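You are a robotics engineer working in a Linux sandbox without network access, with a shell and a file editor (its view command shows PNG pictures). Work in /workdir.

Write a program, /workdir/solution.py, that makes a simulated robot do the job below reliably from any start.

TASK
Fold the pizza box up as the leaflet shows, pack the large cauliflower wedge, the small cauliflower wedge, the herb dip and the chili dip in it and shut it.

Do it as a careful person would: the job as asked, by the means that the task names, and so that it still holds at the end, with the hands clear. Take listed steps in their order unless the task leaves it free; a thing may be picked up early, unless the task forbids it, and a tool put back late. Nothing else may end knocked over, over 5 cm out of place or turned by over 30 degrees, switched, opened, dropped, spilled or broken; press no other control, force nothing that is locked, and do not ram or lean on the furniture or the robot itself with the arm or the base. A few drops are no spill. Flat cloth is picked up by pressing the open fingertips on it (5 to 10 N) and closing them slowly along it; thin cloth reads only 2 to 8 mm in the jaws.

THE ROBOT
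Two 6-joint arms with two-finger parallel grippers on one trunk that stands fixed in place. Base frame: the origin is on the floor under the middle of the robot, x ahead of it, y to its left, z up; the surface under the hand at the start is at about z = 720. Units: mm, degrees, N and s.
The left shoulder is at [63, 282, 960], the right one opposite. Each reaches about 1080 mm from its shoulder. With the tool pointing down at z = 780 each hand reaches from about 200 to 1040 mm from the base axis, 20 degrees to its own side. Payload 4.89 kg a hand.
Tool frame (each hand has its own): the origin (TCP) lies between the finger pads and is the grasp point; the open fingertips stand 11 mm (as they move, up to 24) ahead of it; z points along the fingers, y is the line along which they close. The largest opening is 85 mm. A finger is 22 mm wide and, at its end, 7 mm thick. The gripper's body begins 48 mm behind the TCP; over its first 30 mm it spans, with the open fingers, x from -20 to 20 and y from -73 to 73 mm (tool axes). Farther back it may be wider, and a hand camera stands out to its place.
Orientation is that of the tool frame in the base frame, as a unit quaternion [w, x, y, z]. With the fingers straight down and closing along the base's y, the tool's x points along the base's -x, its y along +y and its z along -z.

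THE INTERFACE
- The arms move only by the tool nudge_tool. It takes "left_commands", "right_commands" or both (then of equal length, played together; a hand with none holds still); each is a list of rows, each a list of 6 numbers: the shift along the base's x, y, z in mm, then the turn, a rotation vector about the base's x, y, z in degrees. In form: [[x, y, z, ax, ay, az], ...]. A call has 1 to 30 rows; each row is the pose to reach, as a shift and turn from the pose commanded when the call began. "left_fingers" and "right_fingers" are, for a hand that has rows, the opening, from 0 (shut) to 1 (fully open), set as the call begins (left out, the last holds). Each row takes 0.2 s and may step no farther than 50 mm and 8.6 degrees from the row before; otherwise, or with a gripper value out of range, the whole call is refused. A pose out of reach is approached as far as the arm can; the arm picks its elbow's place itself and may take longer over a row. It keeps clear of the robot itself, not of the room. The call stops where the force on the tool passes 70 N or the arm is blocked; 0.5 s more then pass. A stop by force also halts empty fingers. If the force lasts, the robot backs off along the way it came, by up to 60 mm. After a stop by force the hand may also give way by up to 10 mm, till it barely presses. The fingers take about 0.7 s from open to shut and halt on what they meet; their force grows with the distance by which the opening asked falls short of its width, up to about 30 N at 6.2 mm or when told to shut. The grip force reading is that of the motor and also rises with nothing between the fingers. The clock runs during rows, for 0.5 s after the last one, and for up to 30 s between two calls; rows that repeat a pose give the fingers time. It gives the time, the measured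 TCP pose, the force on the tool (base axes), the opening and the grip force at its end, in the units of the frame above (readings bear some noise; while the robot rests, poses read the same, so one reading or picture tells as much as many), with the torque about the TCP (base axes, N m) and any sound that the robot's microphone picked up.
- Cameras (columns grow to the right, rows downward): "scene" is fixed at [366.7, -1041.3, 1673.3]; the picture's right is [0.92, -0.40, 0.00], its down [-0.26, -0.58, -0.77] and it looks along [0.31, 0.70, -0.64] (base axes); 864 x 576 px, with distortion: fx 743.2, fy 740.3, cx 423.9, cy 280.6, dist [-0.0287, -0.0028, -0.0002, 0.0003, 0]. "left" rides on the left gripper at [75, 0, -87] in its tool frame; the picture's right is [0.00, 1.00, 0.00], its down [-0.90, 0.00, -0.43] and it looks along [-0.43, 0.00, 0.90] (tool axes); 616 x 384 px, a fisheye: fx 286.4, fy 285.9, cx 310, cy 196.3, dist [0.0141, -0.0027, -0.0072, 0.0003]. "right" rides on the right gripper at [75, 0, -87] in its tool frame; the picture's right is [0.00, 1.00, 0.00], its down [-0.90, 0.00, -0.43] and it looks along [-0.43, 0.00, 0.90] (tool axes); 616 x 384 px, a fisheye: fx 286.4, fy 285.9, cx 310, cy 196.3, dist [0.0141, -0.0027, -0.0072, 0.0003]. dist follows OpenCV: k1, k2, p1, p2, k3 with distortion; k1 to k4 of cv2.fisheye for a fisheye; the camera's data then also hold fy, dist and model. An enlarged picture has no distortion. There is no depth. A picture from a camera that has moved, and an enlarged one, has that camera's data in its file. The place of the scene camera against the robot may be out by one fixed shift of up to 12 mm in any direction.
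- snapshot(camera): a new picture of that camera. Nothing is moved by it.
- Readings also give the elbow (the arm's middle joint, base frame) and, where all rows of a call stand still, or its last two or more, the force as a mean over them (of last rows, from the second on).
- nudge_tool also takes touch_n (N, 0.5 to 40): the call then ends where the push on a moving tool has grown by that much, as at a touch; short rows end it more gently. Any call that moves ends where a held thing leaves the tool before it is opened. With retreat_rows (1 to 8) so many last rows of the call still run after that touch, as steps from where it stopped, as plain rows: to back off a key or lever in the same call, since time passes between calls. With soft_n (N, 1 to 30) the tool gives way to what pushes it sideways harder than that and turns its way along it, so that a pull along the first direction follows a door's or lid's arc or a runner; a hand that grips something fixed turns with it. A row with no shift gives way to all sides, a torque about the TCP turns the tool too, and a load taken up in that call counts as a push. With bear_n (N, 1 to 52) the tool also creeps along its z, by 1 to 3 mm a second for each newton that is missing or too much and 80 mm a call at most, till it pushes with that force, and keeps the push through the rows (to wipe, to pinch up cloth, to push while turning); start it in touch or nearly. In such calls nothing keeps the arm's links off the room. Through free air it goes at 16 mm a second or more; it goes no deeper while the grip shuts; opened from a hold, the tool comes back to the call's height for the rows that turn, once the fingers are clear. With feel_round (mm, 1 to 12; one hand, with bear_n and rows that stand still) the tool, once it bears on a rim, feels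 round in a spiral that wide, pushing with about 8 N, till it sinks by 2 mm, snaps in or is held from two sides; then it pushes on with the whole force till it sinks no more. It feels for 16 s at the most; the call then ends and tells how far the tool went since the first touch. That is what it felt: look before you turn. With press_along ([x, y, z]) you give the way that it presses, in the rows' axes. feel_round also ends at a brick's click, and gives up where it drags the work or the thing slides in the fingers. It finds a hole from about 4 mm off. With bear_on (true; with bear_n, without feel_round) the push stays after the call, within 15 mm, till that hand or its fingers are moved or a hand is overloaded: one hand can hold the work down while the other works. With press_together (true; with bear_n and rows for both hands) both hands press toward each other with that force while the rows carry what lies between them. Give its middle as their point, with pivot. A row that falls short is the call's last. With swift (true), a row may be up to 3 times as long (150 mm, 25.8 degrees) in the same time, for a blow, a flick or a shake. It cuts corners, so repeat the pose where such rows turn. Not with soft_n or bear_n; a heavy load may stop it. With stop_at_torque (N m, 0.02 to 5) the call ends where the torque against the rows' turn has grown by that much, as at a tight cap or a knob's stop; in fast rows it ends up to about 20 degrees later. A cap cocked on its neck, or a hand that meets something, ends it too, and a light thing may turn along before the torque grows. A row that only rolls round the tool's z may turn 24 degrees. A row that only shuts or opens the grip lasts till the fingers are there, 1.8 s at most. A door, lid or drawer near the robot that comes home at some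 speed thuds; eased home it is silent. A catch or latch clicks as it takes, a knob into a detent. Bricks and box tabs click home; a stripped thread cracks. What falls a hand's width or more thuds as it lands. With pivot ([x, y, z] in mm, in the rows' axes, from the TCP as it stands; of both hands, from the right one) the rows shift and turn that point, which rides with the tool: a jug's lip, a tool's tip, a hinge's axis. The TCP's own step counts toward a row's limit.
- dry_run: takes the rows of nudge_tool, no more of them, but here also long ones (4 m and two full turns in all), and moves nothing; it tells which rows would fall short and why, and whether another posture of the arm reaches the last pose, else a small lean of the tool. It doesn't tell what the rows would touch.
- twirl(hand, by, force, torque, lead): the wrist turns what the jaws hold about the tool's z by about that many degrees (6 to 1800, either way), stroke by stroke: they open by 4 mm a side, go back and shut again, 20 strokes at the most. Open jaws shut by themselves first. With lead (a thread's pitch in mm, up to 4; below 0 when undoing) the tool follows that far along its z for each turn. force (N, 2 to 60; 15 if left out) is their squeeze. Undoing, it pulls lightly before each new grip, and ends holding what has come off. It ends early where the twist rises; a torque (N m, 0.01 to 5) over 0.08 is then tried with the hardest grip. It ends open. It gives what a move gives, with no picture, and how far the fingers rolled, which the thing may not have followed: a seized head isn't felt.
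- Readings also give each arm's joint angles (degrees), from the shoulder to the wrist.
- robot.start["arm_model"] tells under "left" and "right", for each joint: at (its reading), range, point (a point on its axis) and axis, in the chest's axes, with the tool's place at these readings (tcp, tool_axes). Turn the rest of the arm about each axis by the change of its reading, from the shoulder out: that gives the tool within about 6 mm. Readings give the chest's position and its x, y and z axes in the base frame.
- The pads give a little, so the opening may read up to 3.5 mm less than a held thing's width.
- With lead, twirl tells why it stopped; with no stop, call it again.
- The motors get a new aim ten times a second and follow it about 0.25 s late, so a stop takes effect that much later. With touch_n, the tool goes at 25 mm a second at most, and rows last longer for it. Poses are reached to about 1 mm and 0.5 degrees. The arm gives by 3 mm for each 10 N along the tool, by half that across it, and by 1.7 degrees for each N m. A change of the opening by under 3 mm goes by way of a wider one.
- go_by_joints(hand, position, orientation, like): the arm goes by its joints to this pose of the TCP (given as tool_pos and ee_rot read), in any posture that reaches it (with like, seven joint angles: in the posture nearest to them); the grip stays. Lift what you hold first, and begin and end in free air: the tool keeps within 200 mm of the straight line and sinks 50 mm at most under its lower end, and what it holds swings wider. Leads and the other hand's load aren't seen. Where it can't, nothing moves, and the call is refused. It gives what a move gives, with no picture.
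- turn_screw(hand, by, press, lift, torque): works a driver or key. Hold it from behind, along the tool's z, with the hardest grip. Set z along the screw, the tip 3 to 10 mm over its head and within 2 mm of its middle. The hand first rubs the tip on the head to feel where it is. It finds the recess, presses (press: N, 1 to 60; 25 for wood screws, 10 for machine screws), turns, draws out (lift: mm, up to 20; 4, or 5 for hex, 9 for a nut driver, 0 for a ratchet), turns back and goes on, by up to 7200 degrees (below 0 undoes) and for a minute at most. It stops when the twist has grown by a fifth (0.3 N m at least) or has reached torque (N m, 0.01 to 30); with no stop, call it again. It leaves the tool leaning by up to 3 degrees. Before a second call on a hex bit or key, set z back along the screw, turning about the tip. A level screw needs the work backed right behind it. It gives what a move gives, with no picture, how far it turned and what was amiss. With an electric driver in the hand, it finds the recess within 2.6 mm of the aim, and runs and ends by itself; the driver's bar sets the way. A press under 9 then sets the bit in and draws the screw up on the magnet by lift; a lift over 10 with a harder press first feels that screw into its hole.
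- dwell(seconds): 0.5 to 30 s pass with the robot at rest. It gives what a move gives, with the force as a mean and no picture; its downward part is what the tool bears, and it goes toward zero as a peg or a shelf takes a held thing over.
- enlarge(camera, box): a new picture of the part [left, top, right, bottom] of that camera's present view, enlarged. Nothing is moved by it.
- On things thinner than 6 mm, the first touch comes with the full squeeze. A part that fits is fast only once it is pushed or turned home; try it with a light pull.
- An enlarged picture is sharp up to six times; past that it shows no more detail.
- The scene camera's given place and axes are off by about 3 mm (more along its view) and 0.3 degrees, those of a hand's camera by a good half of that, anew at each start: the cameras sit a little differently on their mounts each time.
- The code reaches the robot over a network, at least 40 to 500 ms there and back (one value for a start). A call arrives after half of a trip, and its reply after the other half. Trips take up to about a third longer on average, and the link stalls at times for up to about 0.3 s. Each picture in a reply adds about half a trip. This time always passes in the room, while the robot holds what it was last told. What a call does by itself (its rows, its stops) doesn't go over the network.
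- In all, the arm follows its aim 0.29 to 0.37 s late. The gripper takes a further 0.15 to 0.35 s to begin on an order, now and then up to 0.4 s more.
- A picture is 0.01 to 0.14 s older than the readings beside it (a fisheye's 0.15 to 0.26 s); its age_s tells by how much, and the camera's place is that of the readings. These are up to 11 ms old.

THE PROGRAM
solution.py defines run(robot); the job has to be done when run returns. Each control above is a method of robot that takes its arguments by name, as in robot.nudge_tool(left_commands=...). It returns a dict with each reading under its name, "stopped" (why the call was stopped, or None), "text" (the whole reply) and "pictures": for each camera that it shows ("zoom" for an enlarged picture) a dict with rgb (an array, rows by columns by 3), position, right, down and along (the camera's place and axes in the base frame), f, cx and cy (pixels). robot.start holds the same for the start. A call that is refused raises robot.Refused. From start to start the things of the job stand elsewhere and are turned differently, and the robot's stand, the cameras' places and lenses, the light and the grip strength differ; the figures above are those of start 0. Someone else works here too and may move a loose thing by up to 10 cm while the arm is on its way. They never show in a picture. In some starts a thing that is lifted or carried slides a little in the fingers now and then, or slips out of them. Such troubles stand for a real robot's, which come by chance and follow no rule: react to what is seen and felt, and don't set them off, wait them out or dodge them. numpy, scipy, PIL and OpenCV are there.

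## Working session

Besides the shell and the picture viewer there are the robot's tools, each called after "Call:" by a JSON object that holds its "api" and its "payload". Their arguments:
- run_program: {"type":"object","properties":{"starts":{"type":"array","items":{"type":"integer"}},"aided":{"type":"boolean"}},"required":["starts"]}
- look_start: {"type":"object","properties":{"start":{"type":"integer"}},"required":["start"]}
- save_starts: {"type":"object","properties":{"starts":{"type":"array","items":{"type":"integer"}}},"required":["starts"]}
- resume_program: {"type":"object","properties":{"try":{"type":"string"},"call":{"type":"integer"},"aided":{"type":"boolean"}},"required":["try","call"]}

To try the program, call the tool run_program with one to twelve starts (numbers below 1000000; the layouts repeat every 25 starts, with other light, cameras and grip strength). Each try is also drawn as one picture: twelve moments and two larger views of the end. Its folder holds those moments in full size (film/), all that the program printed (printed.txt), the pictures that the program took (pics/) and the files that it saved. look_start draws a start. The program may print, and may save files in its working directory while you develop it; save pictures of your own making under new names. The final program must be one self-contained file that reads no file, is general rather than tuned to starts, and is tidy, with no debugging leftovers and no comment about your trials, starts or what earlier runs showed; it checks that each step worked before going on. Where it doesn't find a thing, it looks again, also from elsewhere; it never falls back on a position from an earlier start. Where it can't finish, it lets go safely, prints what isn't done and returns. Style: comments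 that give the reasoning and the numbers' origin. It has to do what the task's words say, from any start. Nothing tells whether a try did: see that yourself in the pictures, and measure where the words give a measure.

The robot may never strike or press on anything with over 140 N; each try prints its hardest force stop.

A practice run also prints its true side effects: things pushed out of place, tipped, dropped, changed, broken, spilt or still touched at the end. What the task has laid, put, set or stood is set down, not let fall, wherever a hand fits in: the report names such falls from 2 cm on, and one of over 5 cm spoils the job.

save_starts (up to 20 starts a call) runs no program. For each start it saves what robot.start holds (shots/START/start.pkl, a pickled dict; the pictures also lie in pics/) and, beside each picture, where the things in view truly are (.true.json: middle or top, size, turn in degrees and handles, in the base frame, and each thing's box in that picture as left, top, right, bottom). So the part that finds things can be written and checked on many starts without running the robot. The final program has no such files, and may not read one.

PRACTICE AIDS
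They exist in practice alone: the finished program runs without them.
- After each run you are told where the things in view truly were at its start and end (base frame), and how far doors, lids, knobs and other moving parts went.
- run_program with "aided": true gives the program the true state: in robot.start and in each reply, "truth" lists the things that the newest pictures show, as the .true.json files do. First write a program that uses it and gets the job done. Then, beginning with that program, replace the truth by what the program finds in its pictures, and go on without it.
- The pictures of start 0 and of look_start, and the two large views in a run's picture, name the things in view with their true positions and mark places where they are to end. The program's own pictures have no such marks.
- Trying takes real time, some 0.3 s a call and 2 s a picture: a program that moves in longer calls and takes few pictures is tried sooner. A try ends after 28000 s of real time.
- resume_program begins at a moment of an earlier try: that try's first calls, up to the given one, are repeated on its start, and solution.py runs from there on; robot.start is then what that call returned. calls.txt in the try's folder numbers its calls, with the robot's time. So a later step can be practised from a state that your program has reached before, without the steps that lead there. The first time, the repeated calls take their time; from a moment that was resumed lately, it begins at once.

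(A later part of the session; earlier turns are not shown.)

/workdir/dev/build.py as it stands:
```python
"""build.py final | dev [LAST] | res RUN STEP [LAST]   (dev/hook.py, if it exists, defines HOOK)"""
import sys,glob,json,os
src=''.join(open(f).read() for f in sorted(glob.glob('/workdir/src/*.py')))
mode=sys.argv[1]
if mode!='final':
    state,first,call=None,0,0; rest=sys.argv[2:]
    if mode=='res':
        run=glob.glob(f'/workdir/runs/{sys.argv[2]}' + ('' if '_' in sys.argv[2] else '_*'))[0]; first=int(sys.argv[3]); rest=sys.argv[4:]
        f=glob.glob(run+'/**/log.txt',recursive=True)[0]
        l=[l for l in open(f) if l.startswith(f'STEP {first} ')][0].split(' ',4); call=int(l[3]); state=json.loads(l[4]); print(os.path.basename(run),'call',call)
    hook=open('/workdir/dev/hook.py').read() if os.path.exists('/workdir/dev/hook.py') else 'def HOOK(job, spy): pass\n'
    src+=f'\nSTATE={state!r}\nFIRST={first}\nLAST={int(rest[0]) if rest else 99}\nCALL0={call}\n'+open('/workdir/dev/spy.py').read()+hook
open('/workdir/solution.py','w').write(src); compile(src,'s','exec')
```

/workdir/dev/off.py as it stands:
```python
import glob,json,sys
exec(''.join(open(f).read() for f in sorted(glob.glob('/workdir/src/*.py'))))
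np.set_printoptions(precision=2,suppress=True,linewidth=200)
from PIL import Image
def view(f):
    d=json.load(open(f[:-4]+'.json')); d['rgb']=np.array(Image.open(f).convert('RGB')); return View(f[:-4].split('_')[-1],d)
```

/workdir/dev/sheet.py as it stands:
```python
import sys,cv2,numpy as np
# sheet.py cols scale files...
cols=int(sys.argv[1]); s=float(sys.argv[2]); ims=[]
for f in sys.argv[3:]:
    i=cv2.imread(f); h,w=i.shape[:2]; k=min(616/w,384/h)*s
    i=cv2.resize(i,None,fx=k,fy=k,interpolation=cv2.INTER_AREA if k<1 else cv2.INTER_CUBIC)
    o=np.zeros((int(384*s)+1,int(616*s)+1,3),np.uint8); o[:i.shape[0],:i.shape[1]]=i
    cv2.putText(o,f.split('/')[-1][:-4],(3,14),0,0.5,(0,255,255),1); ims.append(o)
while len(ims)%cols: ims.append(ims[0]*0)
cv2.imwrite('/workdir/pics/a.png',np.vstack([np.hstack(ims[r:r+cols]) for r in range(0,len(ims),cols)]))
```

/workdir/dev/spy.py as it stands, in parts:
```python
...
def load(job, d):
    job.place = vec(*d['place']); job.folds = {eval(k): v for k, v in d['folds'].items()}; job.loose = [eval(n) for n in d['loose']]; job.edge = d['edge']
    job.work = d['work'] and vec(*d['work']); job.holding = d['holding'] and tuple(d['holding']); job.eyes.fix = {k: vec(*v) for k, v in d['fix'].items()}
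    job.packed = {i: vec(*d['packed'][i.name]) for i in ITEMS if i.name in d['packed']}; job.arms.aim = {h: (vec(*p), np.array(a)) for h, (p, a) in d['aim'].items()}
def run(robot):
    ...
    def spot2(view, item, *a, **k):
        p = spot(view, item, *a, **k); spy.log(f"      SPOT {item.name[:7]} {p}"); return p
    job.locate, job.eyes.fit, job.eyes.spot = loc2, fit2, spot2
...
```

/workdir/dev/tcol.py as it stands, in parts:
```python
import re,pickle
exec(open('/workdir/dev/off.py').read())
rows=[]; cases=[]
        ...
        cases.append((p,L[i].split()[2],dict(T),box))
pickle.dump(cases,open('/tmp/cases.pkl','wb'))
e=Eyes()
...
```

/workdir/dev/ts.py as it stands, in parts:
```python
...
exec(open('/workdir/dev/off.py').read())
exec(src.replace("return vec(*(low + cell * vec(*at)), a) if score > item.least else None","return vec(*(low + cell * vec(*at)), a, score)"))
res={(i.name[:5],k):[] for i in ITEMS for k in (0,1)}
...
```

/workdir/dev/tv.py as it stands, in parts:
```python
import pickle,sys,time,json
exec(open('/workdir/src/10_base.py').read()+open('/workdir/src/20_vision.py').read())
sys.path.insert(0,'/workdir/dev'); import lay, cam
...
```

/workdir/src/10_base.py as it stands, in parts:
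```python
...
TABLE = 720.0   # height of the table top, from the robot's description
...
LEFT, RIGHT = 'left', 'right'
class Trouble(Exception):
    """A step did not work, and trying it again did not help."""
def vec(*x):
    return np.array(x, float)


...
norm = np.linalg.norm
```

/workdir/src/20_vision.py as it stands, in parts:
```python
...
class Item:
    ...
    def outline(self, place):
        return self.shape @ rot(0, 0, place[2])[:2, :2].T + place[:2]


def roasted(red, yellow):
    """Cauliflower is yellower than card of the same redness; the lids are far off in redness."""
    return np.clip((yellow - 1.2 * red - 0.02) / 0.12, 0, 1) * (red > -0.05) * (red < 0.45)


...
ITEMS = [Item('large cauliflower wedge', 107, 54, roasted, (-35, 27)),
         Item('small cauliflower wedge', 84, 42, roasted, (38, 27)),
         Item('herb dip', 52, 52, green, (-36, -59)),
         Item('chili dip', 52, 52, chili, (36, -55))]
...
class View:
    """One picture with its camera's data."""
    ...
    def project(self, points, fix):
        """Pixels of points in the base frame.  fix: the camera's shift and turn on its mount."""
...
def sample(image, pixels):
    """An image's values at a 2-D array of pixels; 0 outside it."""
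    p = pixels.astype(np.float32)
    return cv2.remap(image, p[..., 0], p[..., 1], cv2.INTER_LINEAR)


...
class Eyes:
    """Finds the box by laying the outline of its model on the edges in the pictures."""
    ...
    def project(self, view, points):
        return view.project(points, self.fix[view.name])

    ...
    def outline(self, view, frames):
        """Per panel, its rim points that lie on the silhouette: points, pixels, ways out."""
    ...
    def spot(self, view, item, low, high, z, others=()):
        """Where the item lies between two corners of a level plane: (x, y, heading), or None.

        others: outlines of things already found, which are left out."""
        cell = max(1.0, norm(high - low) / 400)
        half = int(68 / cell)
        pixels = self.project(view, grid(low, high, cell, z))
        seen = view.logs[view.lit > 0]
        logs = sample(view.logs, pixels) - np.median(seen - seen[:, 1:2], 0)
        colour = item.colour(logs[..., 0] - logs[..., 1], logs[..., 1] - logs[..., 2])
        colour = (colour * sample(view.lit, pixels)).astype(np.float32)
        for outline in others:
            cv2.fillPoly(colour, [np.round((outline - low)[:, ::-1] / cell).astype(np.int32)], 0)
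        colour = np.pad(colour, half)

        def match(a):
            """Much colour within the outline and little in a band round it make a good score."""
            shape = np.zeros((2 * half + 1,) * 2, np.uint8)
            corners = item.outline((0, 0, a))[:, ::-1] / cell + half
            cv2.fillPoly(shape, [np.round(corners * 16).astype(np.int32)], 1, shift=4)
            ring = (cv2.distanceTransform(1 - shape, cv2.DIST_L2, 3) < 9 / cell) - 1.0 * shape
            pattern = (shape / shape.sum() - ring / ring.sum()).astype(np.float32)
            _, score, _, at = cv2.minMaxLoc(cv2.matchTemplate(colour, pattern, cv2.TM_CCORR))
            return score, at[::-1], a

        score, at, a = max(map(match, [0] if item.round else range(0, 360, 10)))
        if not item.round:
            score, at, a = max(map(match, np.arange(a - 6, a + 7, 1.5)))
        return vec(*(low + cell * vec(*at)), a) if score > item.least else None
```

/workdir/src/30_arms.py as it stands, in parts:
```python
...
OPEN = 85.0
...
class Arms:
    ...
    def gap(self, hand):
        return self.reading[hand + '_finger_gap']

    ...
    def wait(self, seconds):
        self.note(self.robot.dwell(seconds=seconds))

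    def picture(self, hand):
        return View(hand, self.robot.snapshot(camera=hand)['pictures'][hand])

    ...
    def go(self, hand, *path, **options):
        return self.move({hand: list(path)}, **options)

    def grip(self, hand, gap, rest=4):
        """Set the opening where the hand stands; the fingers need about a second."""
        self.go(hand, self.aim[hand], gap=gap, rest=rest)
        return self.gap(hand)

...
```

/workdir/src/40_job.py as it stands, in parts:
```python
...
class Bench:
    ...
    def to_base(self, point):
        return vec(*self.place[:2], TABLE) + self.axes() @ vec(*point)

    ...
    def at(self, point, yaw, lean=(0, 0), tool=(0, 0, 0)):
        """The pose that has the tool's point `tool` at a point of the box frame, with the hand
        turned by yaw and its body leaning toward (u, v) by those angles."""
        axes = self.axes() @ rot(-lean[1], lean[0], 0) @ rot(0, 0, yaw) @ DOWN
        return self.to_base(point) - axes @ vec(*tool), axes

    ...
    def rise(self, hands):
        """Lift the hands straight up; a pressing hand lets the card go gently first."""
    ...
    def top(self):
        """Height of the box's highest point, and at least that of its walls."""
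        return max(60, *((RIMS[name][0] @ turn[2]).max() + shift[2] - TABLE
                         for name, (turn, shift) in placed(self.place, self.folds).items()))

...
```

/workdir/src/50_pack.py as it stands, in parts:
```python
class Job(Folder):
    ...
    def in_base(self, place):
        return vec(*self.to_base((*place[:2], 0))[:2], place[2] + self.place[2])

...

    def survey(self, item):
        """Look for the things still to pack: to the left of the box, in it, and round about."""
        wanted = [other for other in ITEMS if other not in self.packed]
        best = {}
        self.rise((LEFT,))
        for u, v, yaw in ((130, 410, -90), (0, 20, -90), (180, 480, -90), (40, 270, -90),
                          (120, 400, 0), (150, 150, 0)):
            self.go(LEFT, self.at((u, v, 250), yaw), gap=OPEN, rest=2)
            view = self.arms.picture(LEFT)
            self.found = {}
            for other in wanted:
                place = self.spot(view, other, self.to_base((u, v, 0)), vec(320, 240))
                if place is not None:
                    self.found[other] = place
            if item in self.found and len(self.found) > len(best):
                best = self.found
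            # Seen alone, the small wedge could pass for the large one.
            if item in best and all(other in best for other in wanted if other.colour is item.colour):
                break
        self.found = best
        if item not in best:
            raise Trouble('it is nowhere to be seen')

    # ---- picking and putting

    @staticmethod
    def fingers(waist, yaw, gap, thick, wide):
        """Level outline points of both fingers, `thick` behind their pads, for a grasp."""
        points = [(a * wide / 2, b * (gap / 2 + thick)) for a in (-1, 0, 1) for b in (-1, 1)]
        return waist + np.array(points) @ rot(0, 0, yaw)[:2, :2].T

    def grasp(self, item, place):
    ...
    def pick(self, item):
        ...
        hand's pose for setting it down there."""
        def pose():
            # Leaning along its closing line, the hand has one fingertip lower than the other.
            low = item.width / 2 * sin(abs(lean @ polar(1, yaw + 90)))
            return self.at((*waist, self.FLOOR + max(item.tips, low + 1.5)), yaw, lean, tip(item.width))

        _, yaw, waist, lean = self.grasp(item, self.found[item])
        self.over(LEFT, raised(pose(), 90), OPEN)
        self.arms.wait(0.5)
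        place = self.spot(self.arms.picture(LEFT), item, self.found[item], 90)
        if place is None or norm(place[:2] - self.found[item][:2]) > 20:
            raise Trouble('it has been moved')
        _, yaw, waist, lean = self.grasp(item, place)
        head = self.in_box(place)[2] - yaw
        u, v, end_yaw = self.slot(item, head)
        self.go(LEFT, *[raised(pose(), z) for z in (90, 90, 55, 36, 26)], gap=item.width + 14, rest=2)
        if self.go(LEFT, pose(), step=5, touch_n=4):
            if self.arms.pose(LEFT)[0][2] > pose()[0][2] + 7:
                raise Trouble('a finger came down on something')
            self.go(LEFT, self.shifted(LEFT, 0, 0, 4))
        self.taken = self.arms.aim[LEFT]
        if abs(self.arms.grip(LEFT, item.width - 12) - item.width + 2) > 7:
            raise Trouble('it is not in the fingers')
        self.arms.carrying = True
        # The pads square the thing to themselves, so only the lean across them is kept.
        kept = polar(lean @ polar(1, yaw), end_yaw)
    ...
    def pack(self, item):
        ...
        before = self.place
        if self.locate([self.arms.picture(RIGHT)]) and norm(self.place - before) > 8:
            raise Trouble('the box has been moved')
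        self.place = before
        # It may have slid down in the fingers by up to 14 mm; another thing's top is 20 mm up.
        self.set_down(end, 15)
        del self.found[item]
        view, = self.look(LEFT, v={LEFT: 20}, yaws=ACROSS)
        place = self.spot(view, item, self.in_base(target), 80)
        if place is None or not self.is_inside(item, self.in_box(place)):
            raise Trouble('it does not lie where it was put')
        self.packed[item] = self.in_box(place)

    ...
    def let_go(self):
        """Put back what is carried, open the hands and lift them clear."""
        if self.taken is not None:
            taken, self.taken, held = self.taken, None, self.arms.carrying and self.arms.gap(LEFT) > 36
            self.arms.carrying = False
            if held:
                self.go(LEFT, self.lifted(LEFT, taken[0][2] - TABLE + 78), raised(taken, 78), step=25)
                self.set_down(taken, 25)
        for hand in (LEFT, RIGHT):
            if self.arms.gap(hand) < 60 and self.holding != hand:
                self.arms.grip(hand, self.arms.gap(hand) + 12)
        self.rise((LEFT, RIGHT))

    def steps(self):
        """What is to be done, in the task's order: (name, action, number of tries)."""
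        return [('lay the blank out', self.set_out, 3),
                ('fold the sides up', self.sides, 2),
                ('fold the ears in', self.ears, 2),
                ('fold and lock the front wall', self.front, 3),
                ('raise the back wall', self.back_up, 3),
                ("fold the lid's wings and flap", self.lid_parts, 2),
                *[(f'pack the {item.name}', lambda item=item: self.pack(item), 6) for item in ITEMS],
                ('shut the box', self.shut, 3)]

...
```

View /workdir/pics/a.png

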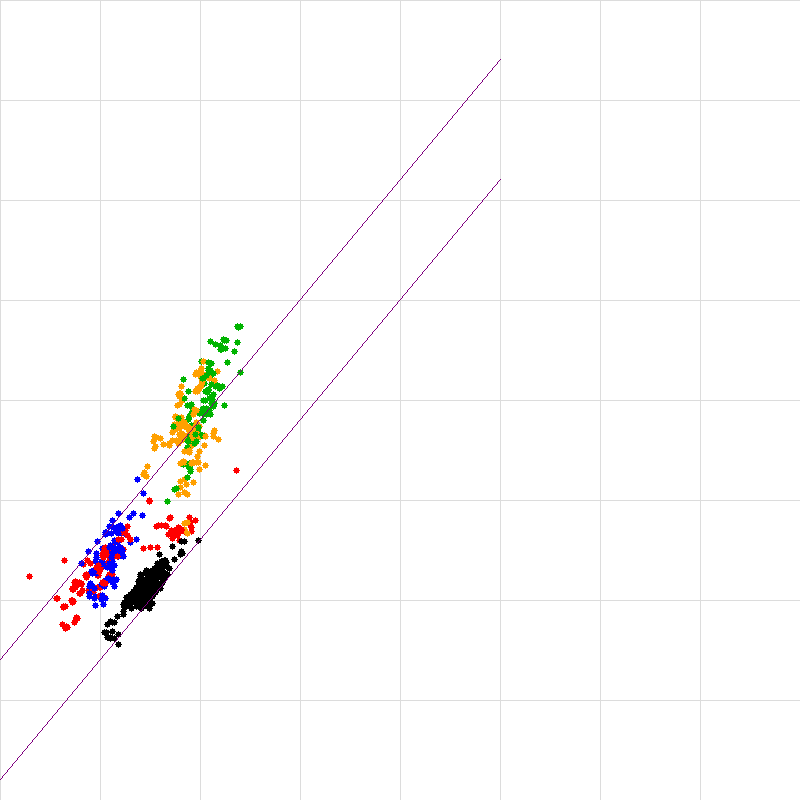

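```bash
cd /workdir; cat > dev/ts2.py <<'E'
import pickle,re
from multiprocessing import Pool
src=''.join(open(f).read() for f in sorted(__import__('glob').glob('/workdir/src/*.py')))
exec(open('/workdir/dev/off.py').read())
exec(src.replace("return vec(*(low + cell * vec(*at)), a) if score > item.least else None","return vec(*(low + cell * vec(*at)), a, score)"))
cases=pickle.load(open('/tmp/cases.pkl','rb'))
def f(par):
    k,o,w=par; e=Eyes(); out={}
    for it in ITEMS[:2]: it.colour=lambda r,y:np.clip((y-k*r-o)/w,0,1)*(r>-0.05)*(r<0.45)
    for p,who,T,box in cases:
        if 'large' not in T or 'small' not in T: continue
        v=View('left',view(p).data); inb={n:T[n][1]<box[1]+110 for n in('large','small')}
        for it,n,m in((ITEMS[0],'large','small'),(ITEMS[1],'small','large')):
            if T[n][2]>740: continue
            px=e.project(v,np.c_[it.outline(T[n][[0,1,3]]),np.full(8,735)][None])
            if (sample(v.lit,px)>.9).all() and norm(T[n][:2]-v.position[:2])<230:
                r=e.spot(v,it,T[n][:2]-80,T[n][:2]+80,735,[ITEMS[m=='small'].outline(T[m][[0,1,3]])])
                out.setdefault(n+' true '+('box' if inb[n] else 'pan'),[]).append((r[3],norm(r[:2]-T[n][:2]),abs((r[2]-T[n][3]+180)%360-180)))
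                oth=ITEMS[n=='large']; r2=e.spot(v,oth,T[n][:2]-70,T[n][:2]+70,735,[oth.outline(T[m][[0,1,3]])])
                out.setdefault('wrong size on '+n+' (ratio)',[]).append((r2[3]/r[3],0,0))
        big=[(ITEMS[i].outline(vec(0,0,T[n][3]))*1.3+T[n][:2]) for i,n in enumerate(('large','small'))]
        lo=np.maximum(v.position[:2]-(320,240),(560,-1e9))
        if 'survey' in who or 'look' in who: out.setdefault('false',[]).append((e.spot(v,ITEMS[1],lo,v.position[:2]+(320,240),735,big)[3],0,0))
    return par,out
with Pool(4) as P:
    for par,out in P.map(f,[(1.2,.02,.12),(1.3,.025,.06),(1.3,.03,.04),(1.4,.02,.05)]):
        print(par)
        for n,r in sorted(out.items()):
            r=np.array(r); print('  ',n,len(r),'score',np.percentile(r[:,0],[0,5,50,95,100]),'err',np.percentile(r[:,1],[50,95,100]),'ang',np.percentile(r[:,2],[50,95,100]))
E
nproc; time python3 dev/ts2.py
```

```text
2
(1.2, 0.02, 0.12)
   false 107 score [0.01 0.06 0.13 0.4  0.43] err [0. 0. 0.] ang [0. 0. 0.]
   large true box 31 score [0.47 0.48 0.61 0.67 0.67] err [2.   4.3  5.83] ang [0.5 2.5 2.5]
   large true pan 26 score [0.44 0.46 0.64 0.78 0.82] err [1.41 5.07 5.39] ang [0.75 2.75 3.  ]
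   small true box 32 score [0.64 0.65 0.69 0.75 0.76] err [2.53 4.58 5.  ] ang [1. 3. 3.]
   small true pan 48 score [0.46 0.54 0.75 0.88 0.88] err [3.   4.47 5.1 ] ang [1.5 4.  4. ]
   wrong size on large (ratio) 57 score [0.68 0.71 0.78 1.07 1.08] err [0. 0. 0.] ang [0. 0. 0.]
   wrong size on small (ratio) 80 score [0.61 0.62 0.67 0.83 0.91] err [0. 0. 0.] ang [0. 0. 0.]
(1.3, 0.025, 0.06)
   false 107 score [0.   0.07 0.17 0.48 0.53] err [0. 0. 0.] ang [0. 0. 0.]
   large true box 31 score [0.66 0.7  0.83 0.88 0.89] err [2.   4.61 5.39] ang [0.5 2.5 2.5]
   large true pan 26 score [0.56 0.59 0.79 0.89 0.9 ] err [2.   4.09 5.39] ang [0.5 3.  3. ]
   small true box 32 score [0.74 0.75 0.83 0.88 0.88] err [2.24 4.24 4.47] ang [1. 3. 3.]
   small true pan 48 score [0.61 0.68 0.83 0.92 0.93] err [2.24 4.39 5.1 ] ang [1.5 4.  4. ]
   wrong size on large (ratio) 57 score [0.63 0.64 0.71 1.12 1.15] err [0. 0. 0.] ang [0. 0. 0.]
   wrong size on small (ratio) 80 score [0.61 0.62 0.68 0.88 0.95] err [0. 0. 0.] ang [0. 0. 0.]
(1.3, 0.03, 0.04)
   false 107 score [0.   0.07 0.2  0.51 0.57] err [0. 0. 0.] ang [0. 0. 0.]
   large true box 31 score [0.73 0.76 0.86 0.91 0.92] err [2.24 5.1  5.83] ang [1.  2.5 2.5]
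   large true pan 26 score [0.65 0.67 0.84 0.9  0.91] err [2.   4.09 5.39] ang [0.5 3.  3. ]
   small true box 32 score [0.74 0.74 0.83 0.88 0.88] err [2.24 4.24 4.47] ang [1. 3. 3.]
   small true pan 48 score [0.69 0.73 0.86 0.92 0.93] err [2.24 4.39 5.1 ] ang [1.5 4.  4. ]
   wrong size on large (ratio) 57 score [0.64 0.65 0.7  1.1  1.14] err [0. 0. 0.] ang [0. 0. 0.]
   wrong size on small (ratio) 80 score [0.61 0.62 0.68 0.91 0.99] err [0. 0. 0.] ang [0. 0. 0.]
(1.4, 0.02, 0.05)
   false 107 score [0.02 0.05 0.16 0.46 0.51] err [0. 0. 0.] ang [0. 0. 0.]
   large true box 31 score [0.71 0.75 0.86 0.91 0.91] err [2.   4.61 5.39] ang [0.5 2.5 2.5]
   large true pan 26 score [0.52 0.55 0.78 0.88 0.9 ] err [2.12 3.9  5.39] ang [0.75 3.   3.  ]
   small true box 32 score [0.79 0.8  0.88 0.9  0.9 ] err [2.24 4.24 4.47] ang [1. 3. 3.]
   small true pan 48 score [0.56 0.64 0.83 0.92 0.93] err [2.24 4.12 5.1 ] ang [1.5 4.  4. ]
   wrong size on large (ratio) 57 score [0.63 0.64 0.7  1.16 1.21] err [0. 0. 0.] ang [0. 0. 0.]
   wrong size on small (ratio) 80 score [0.61 0.62 0.67 0.84 0.89] err [0. 0. 0.] ang [0. 0. 0.]
real	1m21.057s
user	2m34.251s
sys	0m4.399s
```

```bash
cd /workdir; python3 - <<'E'
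p='/workdir/src/20_vision.py'; s=open(p).read()
s=s.replace("np.clip((yellow - 1.2 * red - 0.02) / 0.12, 0, 1)","np.clip((yellow - 1.3 * red - 0.03) / 0.045, 0, 1)")
open(p,'w').write(s)
E
cat > /tmp/f.py <<'E'
import pickle,re
src=''.join(open(f).read() for f in sorted(__import__('glob').glob('/workdir/src/*.py')))
exec(open('/workdir/dev/off.py').read())
exec(src.replace("return vec(*(low + cell * vec(*at)), a) if score > item.least else None","return vec(*(low + cell * vec(*at)), a, score)"))
cases=pickle.load(open('/tmp/cases.pkl','rb')); e=Eyes(); R=[]
for p,who,T,box in cases:
    if 'large' not in T or 'small' not in T or not('survey' in who or 'look' in who): continue
    v=View('left',view(p).data)
    big=[(ITEMS[i].outline(vec(0,0,T[n][3]))*1.3+T[n][:2]) for i,n in enumerate(('large','small'))]
    r=e.spot(v,ITEMS[1],np.maximum(v.position[:2]-(320,240),(560,-1e9)),v.position[:2]+(320,240),735,big); R.append((r[3],p,r,box,v))
R.sort(key=lambda r:-r[0]); fs=[]
for k,(sc,p,r,box,v) in enumerate(R[:16]):
    print(p,r,box)
    if k%4==0:
        im=cv2.imread(p); cv2.polylines(im,[np.int32(e.project(v,np.c_[ITEMS[1].outline(r),np.full(8,735)]))],1,(0,0,255)); cv2.imwrite(f'/tmp/f{k}.png',im)
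E
python3 /tmp/f.py; python3 dev/sheet.py 2 1 /tmp/f0.png /tmp/f4.png /tmp/f8.png /tmp/f12.png
```

```text
/workdir/runs/052_start6/pics/333_left.png [ 630.59 -238.17   -1.5     0.56] [ 710. -119.   -1.]
/workdir/runs/052_start6/pics/316_left.png [ 635.62 -236.11    0.      0.55] [ 710. -119.   -1.]
/workdir/runs/050_start2/pics/330_left.png [ 580.67 -215.65    1.5     0.5 ] [658. -98.   0.]
/workdir/runs/050_start1/pics/365_left.png [ 630.58 -205.91  178.5     0.5 ] [711. -91.  -1.]
/workdir/runs/052_start9/pics/316_left.png [ 625.3  -219.86  180.      0.5 ] [ 709. -100.    0.]
/workdir/runs/052_start9/pics/333_left.png [ 625.34 -222.12  178.5     0.5 ] [ 709. -100.    0.]
/workdir/runs/050_start1/pics/349_left.png [ 629.07 -206.56  180.      0.49] [711. -91.  -1.]
/workdir/runs/052_start4/pics/353_left.png [ 628.61 -189.83  173.      0.49] [707. -73.   1.]
/workdir/runs/050_start3/pics/341_left.png [ 634.09 -231.27    0.      0.49] [ 710. -115.   -1.]
/workdir/runs/050_start3/pics/324_left.png [ 634.21 -232.51    0.      0.49] [ 710. -115.   -1.]
/workdir/runs/052_start6/pics/299_left.png [ 786.92 -237.79  171.5     0.48] [ 710. -119.   -1.]
/workdir/runs/052_start4/pics/370_left.png [ 628.52 -192.5   180.      0.47] [707. -73.   1.]
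/workdir/runs/052_start6/pics/281_left.png [ 787.27 -236.06  164.5     0.47] [ 710. -119.   -1.]
/workdir/runs/052_start9/pics/281_left.png [ 779.21 -221.35  181.5     0.47] [ 709. -100.    0.]
/workdir/runs/052_start10/pics/333_left.png [ 626.9  -246.19  180.      0.47] [ 707. -125.    0.]
/workdir/runs/050_start2/pics/347_left.png [ 583.85 -218.84   -4.5     0.46] [658. -98.   0.]
```

View /workdir/pics/a.png

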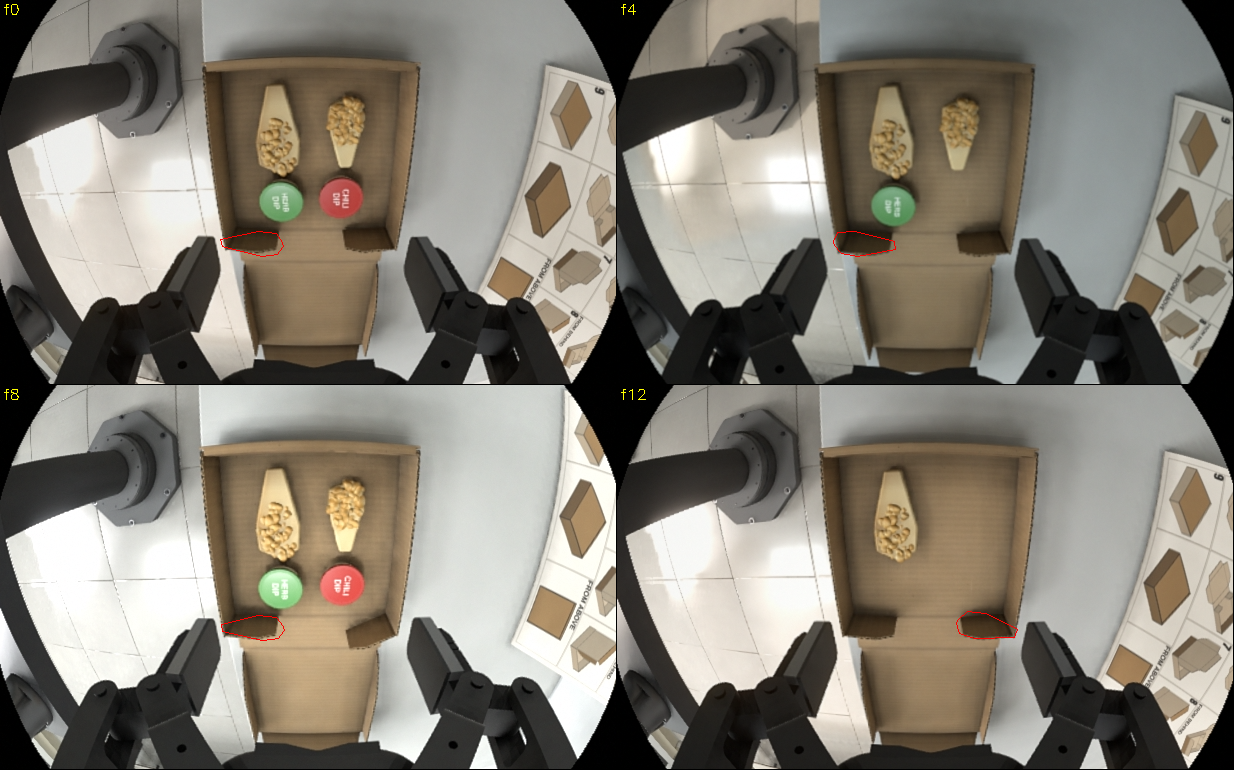

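```bash
cd /workdir; python3 - <<'E'
p='/workdir/src/20_vision.py'; s=open(p).read()
old=s[s.index("        seen = view.logs[view.lit > 0]"):s.index("        for outline in others:")]
new='''        # Most of a picture is grey table, so its median serves as the white balance.
        seen = view.logs[view.lit > 0]
        logs = sample(view.logs, pixels) - np.median(seen - seen[:, 1:2], 0) - np.median(seen[:, 1])
        colour = item.colour(logs[..., 0] - logs[..., 1], logs[..., 1] - logs[..., 2])
        # Card in deep shadow turns yellow too, so what is half as bright as the table is left out.
        colour = (colour * np.clip((logs.max(-1) + 0.7) / 0.3, 0, 1)).astype(np.float32)
'''
s=s.replace(old,new); open(p,'w').write(s)
E
python3 /tmp/f.py | head -5; sed -i 's/P.map(f,\[.*\]):/P.map(f,[(1.3,.03,.045),(1.3,.025,.05)]):/; s/Pool(4)/Pool(2)/' dev/ts2.py; python3 dev/ts2.py; python3 dev/ts.py 050 052 | tail -4
```

```text
/workdir/runs/052_start11/pics/319_left.png [575.6  493.96 280.     0.27] [715. -86.  -1.]
/workdir/runs/052_start11/pics/293_left.png [575.63 497.99  80.     0.23] [715. -86.  -1.]
/workdir/runs/052_start11/pics/276_left.png [575.61 496.67 280.     0.23] [715. -86.  -1.]
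/workdir/runs/052_start11/pics/258_left.png [577.59 491.31 286.     0.22] [715. -86.  -1.]
/workdir/runs/052_start5/pics/368_left.png [ 598.5  -184.38   81.5     0.2 ] [ 706. -135.    0.]
(1.3, 0.03, 0.045)
   false 107 score [0.   0.04 0.09 0.19 0.27] err [0. 0. 0.] ang [0. 0. 0.]
   large true box 31 score [0.77 0.79 0.89 0.91 0.91] err [2.   5.39 7.21] ang [1.5 2.5 2.5]
   large true pan 26 score [0.61 0.64 0.81 0.89 0.9 ] err [2.24 4.12 5.39] ang [0.5 3.  3. ]
   small true box 32 score [0.77 0.79 0.86 0.88 0.9 ] err [2.   3.84 5.  ] ang [1. 3. 3.]
   small true pan 48 score [0.66 0.71 0.84 0.9  0.91] err [2.24 4.2  5.1 ] ang [1.5 4.  4. ]
   wrong size on large (ratio) 57 score [0.63 0.63 0.68 1.12 1.16] err [0. 0. 0.] ang [0. 0. 0.]
   wrong size on small (ratio) 80 score [0.61 0.62 0.67 0.84 0.92] err [0. 0. 0.] ang [0. 0. 0.]
(1.3, 0.025, 0.05)
   false 107 score [0.   0.05 0.11 0.2  0.29] err [0. 0. 0.] ang [0. 0. 0.]
   large true box 31 score [0.75 0.76 0.87 0.9  0.91] err [2.   5.39 7.21] ang [1.5 2.5 2.5]
   large true pan 26 score [0.63 0.65 0.82 0.89 0.9 ] err [2.12 4.12 5.39] ang [0.75 3.   3.  ]
   small true box 32 score [0.74 0.76 0.82 0.87 0.89] err [2.   3.84 5.  ] ang [1. 3. 3.]
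   small true pan 48 score [0.68 0.72 0.85 0.9  0.91] err [2.24 4.12 5.1 ] ang [1.5 4.  4. ]
   wrong size on large (ratio) 57 score [0.63 0.63 0.68 1.09 1.12] err [0. 0. 0.] ang [0. 0. 0.]
   wrong size on small (ratio) 80 score [0.61 0.62 0.68 0.85 0.93] err [0. 0. 0.] ang [0. 0. 0.]
herb  false 57 [(0.0, 870.0, '050_start2//277'), (0.0, 860.4, '050_start0//287'), (0.0, 842.9, '052_start4//290'), (0.0, 813.8, '052_start11/256'), (0.0, 808.3, '052_start10/281')]
herb  true 102 [(0.42, 2.0, '050_start2//283'), (0.44, 1.1, '052_start4//295'), (0.63, 1.7, '052_start11/296'), (0.65, 2.0, '050_start1//332'), (0.65, 2.8, '052_start11/305')]
chili false 44 [(0.01, 662.9, '052_start11/256'), (0.0, 935.7, '050_start2//277'), (0.0, 918.9, '052_start4//290'), (0.0, 842.4, '050_start2//295'), (0.0, 840.8, '050_start2//313')]
chili true 115 [(0.67, 1.5, '050_start3//329'), (0.67, 2.9, '052_start11/322'), (0.69, 2.0, '052_start10/283'), (0.69, 2.5, '052_start4//313'), (0.7, 2.2, '052_start10/318')]
```

```bash
cd /workdir; python3 - <<'E'
p='/workdir/src/20_vision.py'; s=open(p).read()
s=s.replace('''        """Where the item lies between two corners of a level plane: (x, y, heading), or None.

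        others: outlines of things already found, which are left out."""''','''        """Where the item lies between two corners of a level plane: (x, y, heading) and how well
        it matches there, or None and 0.  others: outlines of known things, which are left out."""''')
s=s.replace("        return vec(*(low + cell * vec(*at)), a) if score > item.least else None","        return (vec(*(low + cell * vec(*at)), a), score) if score > item.least else (None, 0)")
open(p,'w').write(s)

p='/workdir/src/50_pack.py'; s=open(p).read()
old=s[s.index("    def survey(self, item):"):s.index("    # ---- picking and putting")]
new='''    def identify(self, view, items, middle):
        """Match the items in turn, each away from those before it: their places and total score."""
        self.found, total = {}, 0
        for item in items:
            place, score = self.spot(view, item, middle, vec(320, 240))
            if place is not None:
                self.found[item], total = place, total + score
        return self.found, total

    def survey(self, item):
        """Look for the things still to pack: to the left of the box, in it, and round about."""
        wanted = [other for other in ITEMS if other not in self.packed]
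        alike = [other for other in wanted if other.colour is item.colour]
        best = {}
        self.rise((LEFT,))
        for u, v, yaw in ((130, 410, -90), (0, 20, -90), (180, 480, -90), (40, 270, -90),
                          (120, 400, 0), (150, 150, 0)):
            self.go(LEFT, self.at((u, v, 250), yaw), gap=OPEN, rest=2, slack=150)
            view = self.arms.picture(LEFT)
            # One wedge can pass for the other, so both must be seen, and either gets first choice.
            found, _ = max((self.identify(view, wanted[::order], self.to_base((u, v, 0)))
                            for order in (1, -1)[:len(alike)]), key=lambda match: match[1])
            if item in found and len(found) > len(best):
                best = found
            if all(other in best for other in alike):
                break
        self.found = best
        if item not in best:
            raise Trouble('it is nowhere to be seen')

    def recheck(self, item, slack):
        """See from where the hand stands that the item is still at its place, and refine that."""
        self.arms.wait(0.5)   # the picture is up to 0.26 s older than the hand's pose
        place, _ = self.spot(self.arms.picture(LEFT), item, self.found[item], 90)
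        if place is None or norm(place[:2] - self.found[item][:2]) > slack:
            raise Trouble('it has been moved')
        self.found[item] = place
        return place

'''
s=s.replace(old,new)
s=s.replace('''        self.arms.wait(0.5)
        place = self.spot(self.arms.picture(LEFT), item, self.found[item], 90)
        if place is None or norm(place[:2] - self.found[item][:2]) > 20:
            raise Trouble('it has been moved')
''','''        place = self.recheck(item, 20)
''')
s=s.replace('''gap=item.width + 14, rest=2)
''','''gap=item.width + 14, rest=2)
        self.recheck(item, 10)
''')
s=s.replace("        place = self.spot(view, item, self.in_base(target), 80)","        place, _ = self.spot(view, item, self.in_base(target), 80)")
old=s[s.index("        for hand in (LEFT, RIGHT):\n            if self.arms.gap(hand) < 60"):s.index("    def steps(self):")]
new='''        for hand in (LEFT, RIGHT):
            position, axes = self.arms.aim[hand]
            depth = TABLE + self.top() + 50 - position[2]
            if depth > 0 and not (self.holding and self.holding[0] == hand):
                self.arms.grip(hand, min(OPEN, self.arms.gap(hand) + 12))
                # A leaning hand may have card above it, so it leaves the way its fingers point.
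                self.go(hand, (position - min(170, -depth / axes[2, 2]) * axes[:, 2], axes), step=20,
                        slack=150)
        self.rise((LEFT, RIGHT))

'''
s=s.replace(old,new)
open(p,'w').write(s)
p='/workdir/dev/spy.py'; s=open(p).read()
s=s.replace('{item.name[:7]} {p}")','{item.name[:7]} {p[0]} {p[1]:.2f}")')
open(p,'w').write(s)
E
python3 dev/build.py dev
```

```text
(no output)
```

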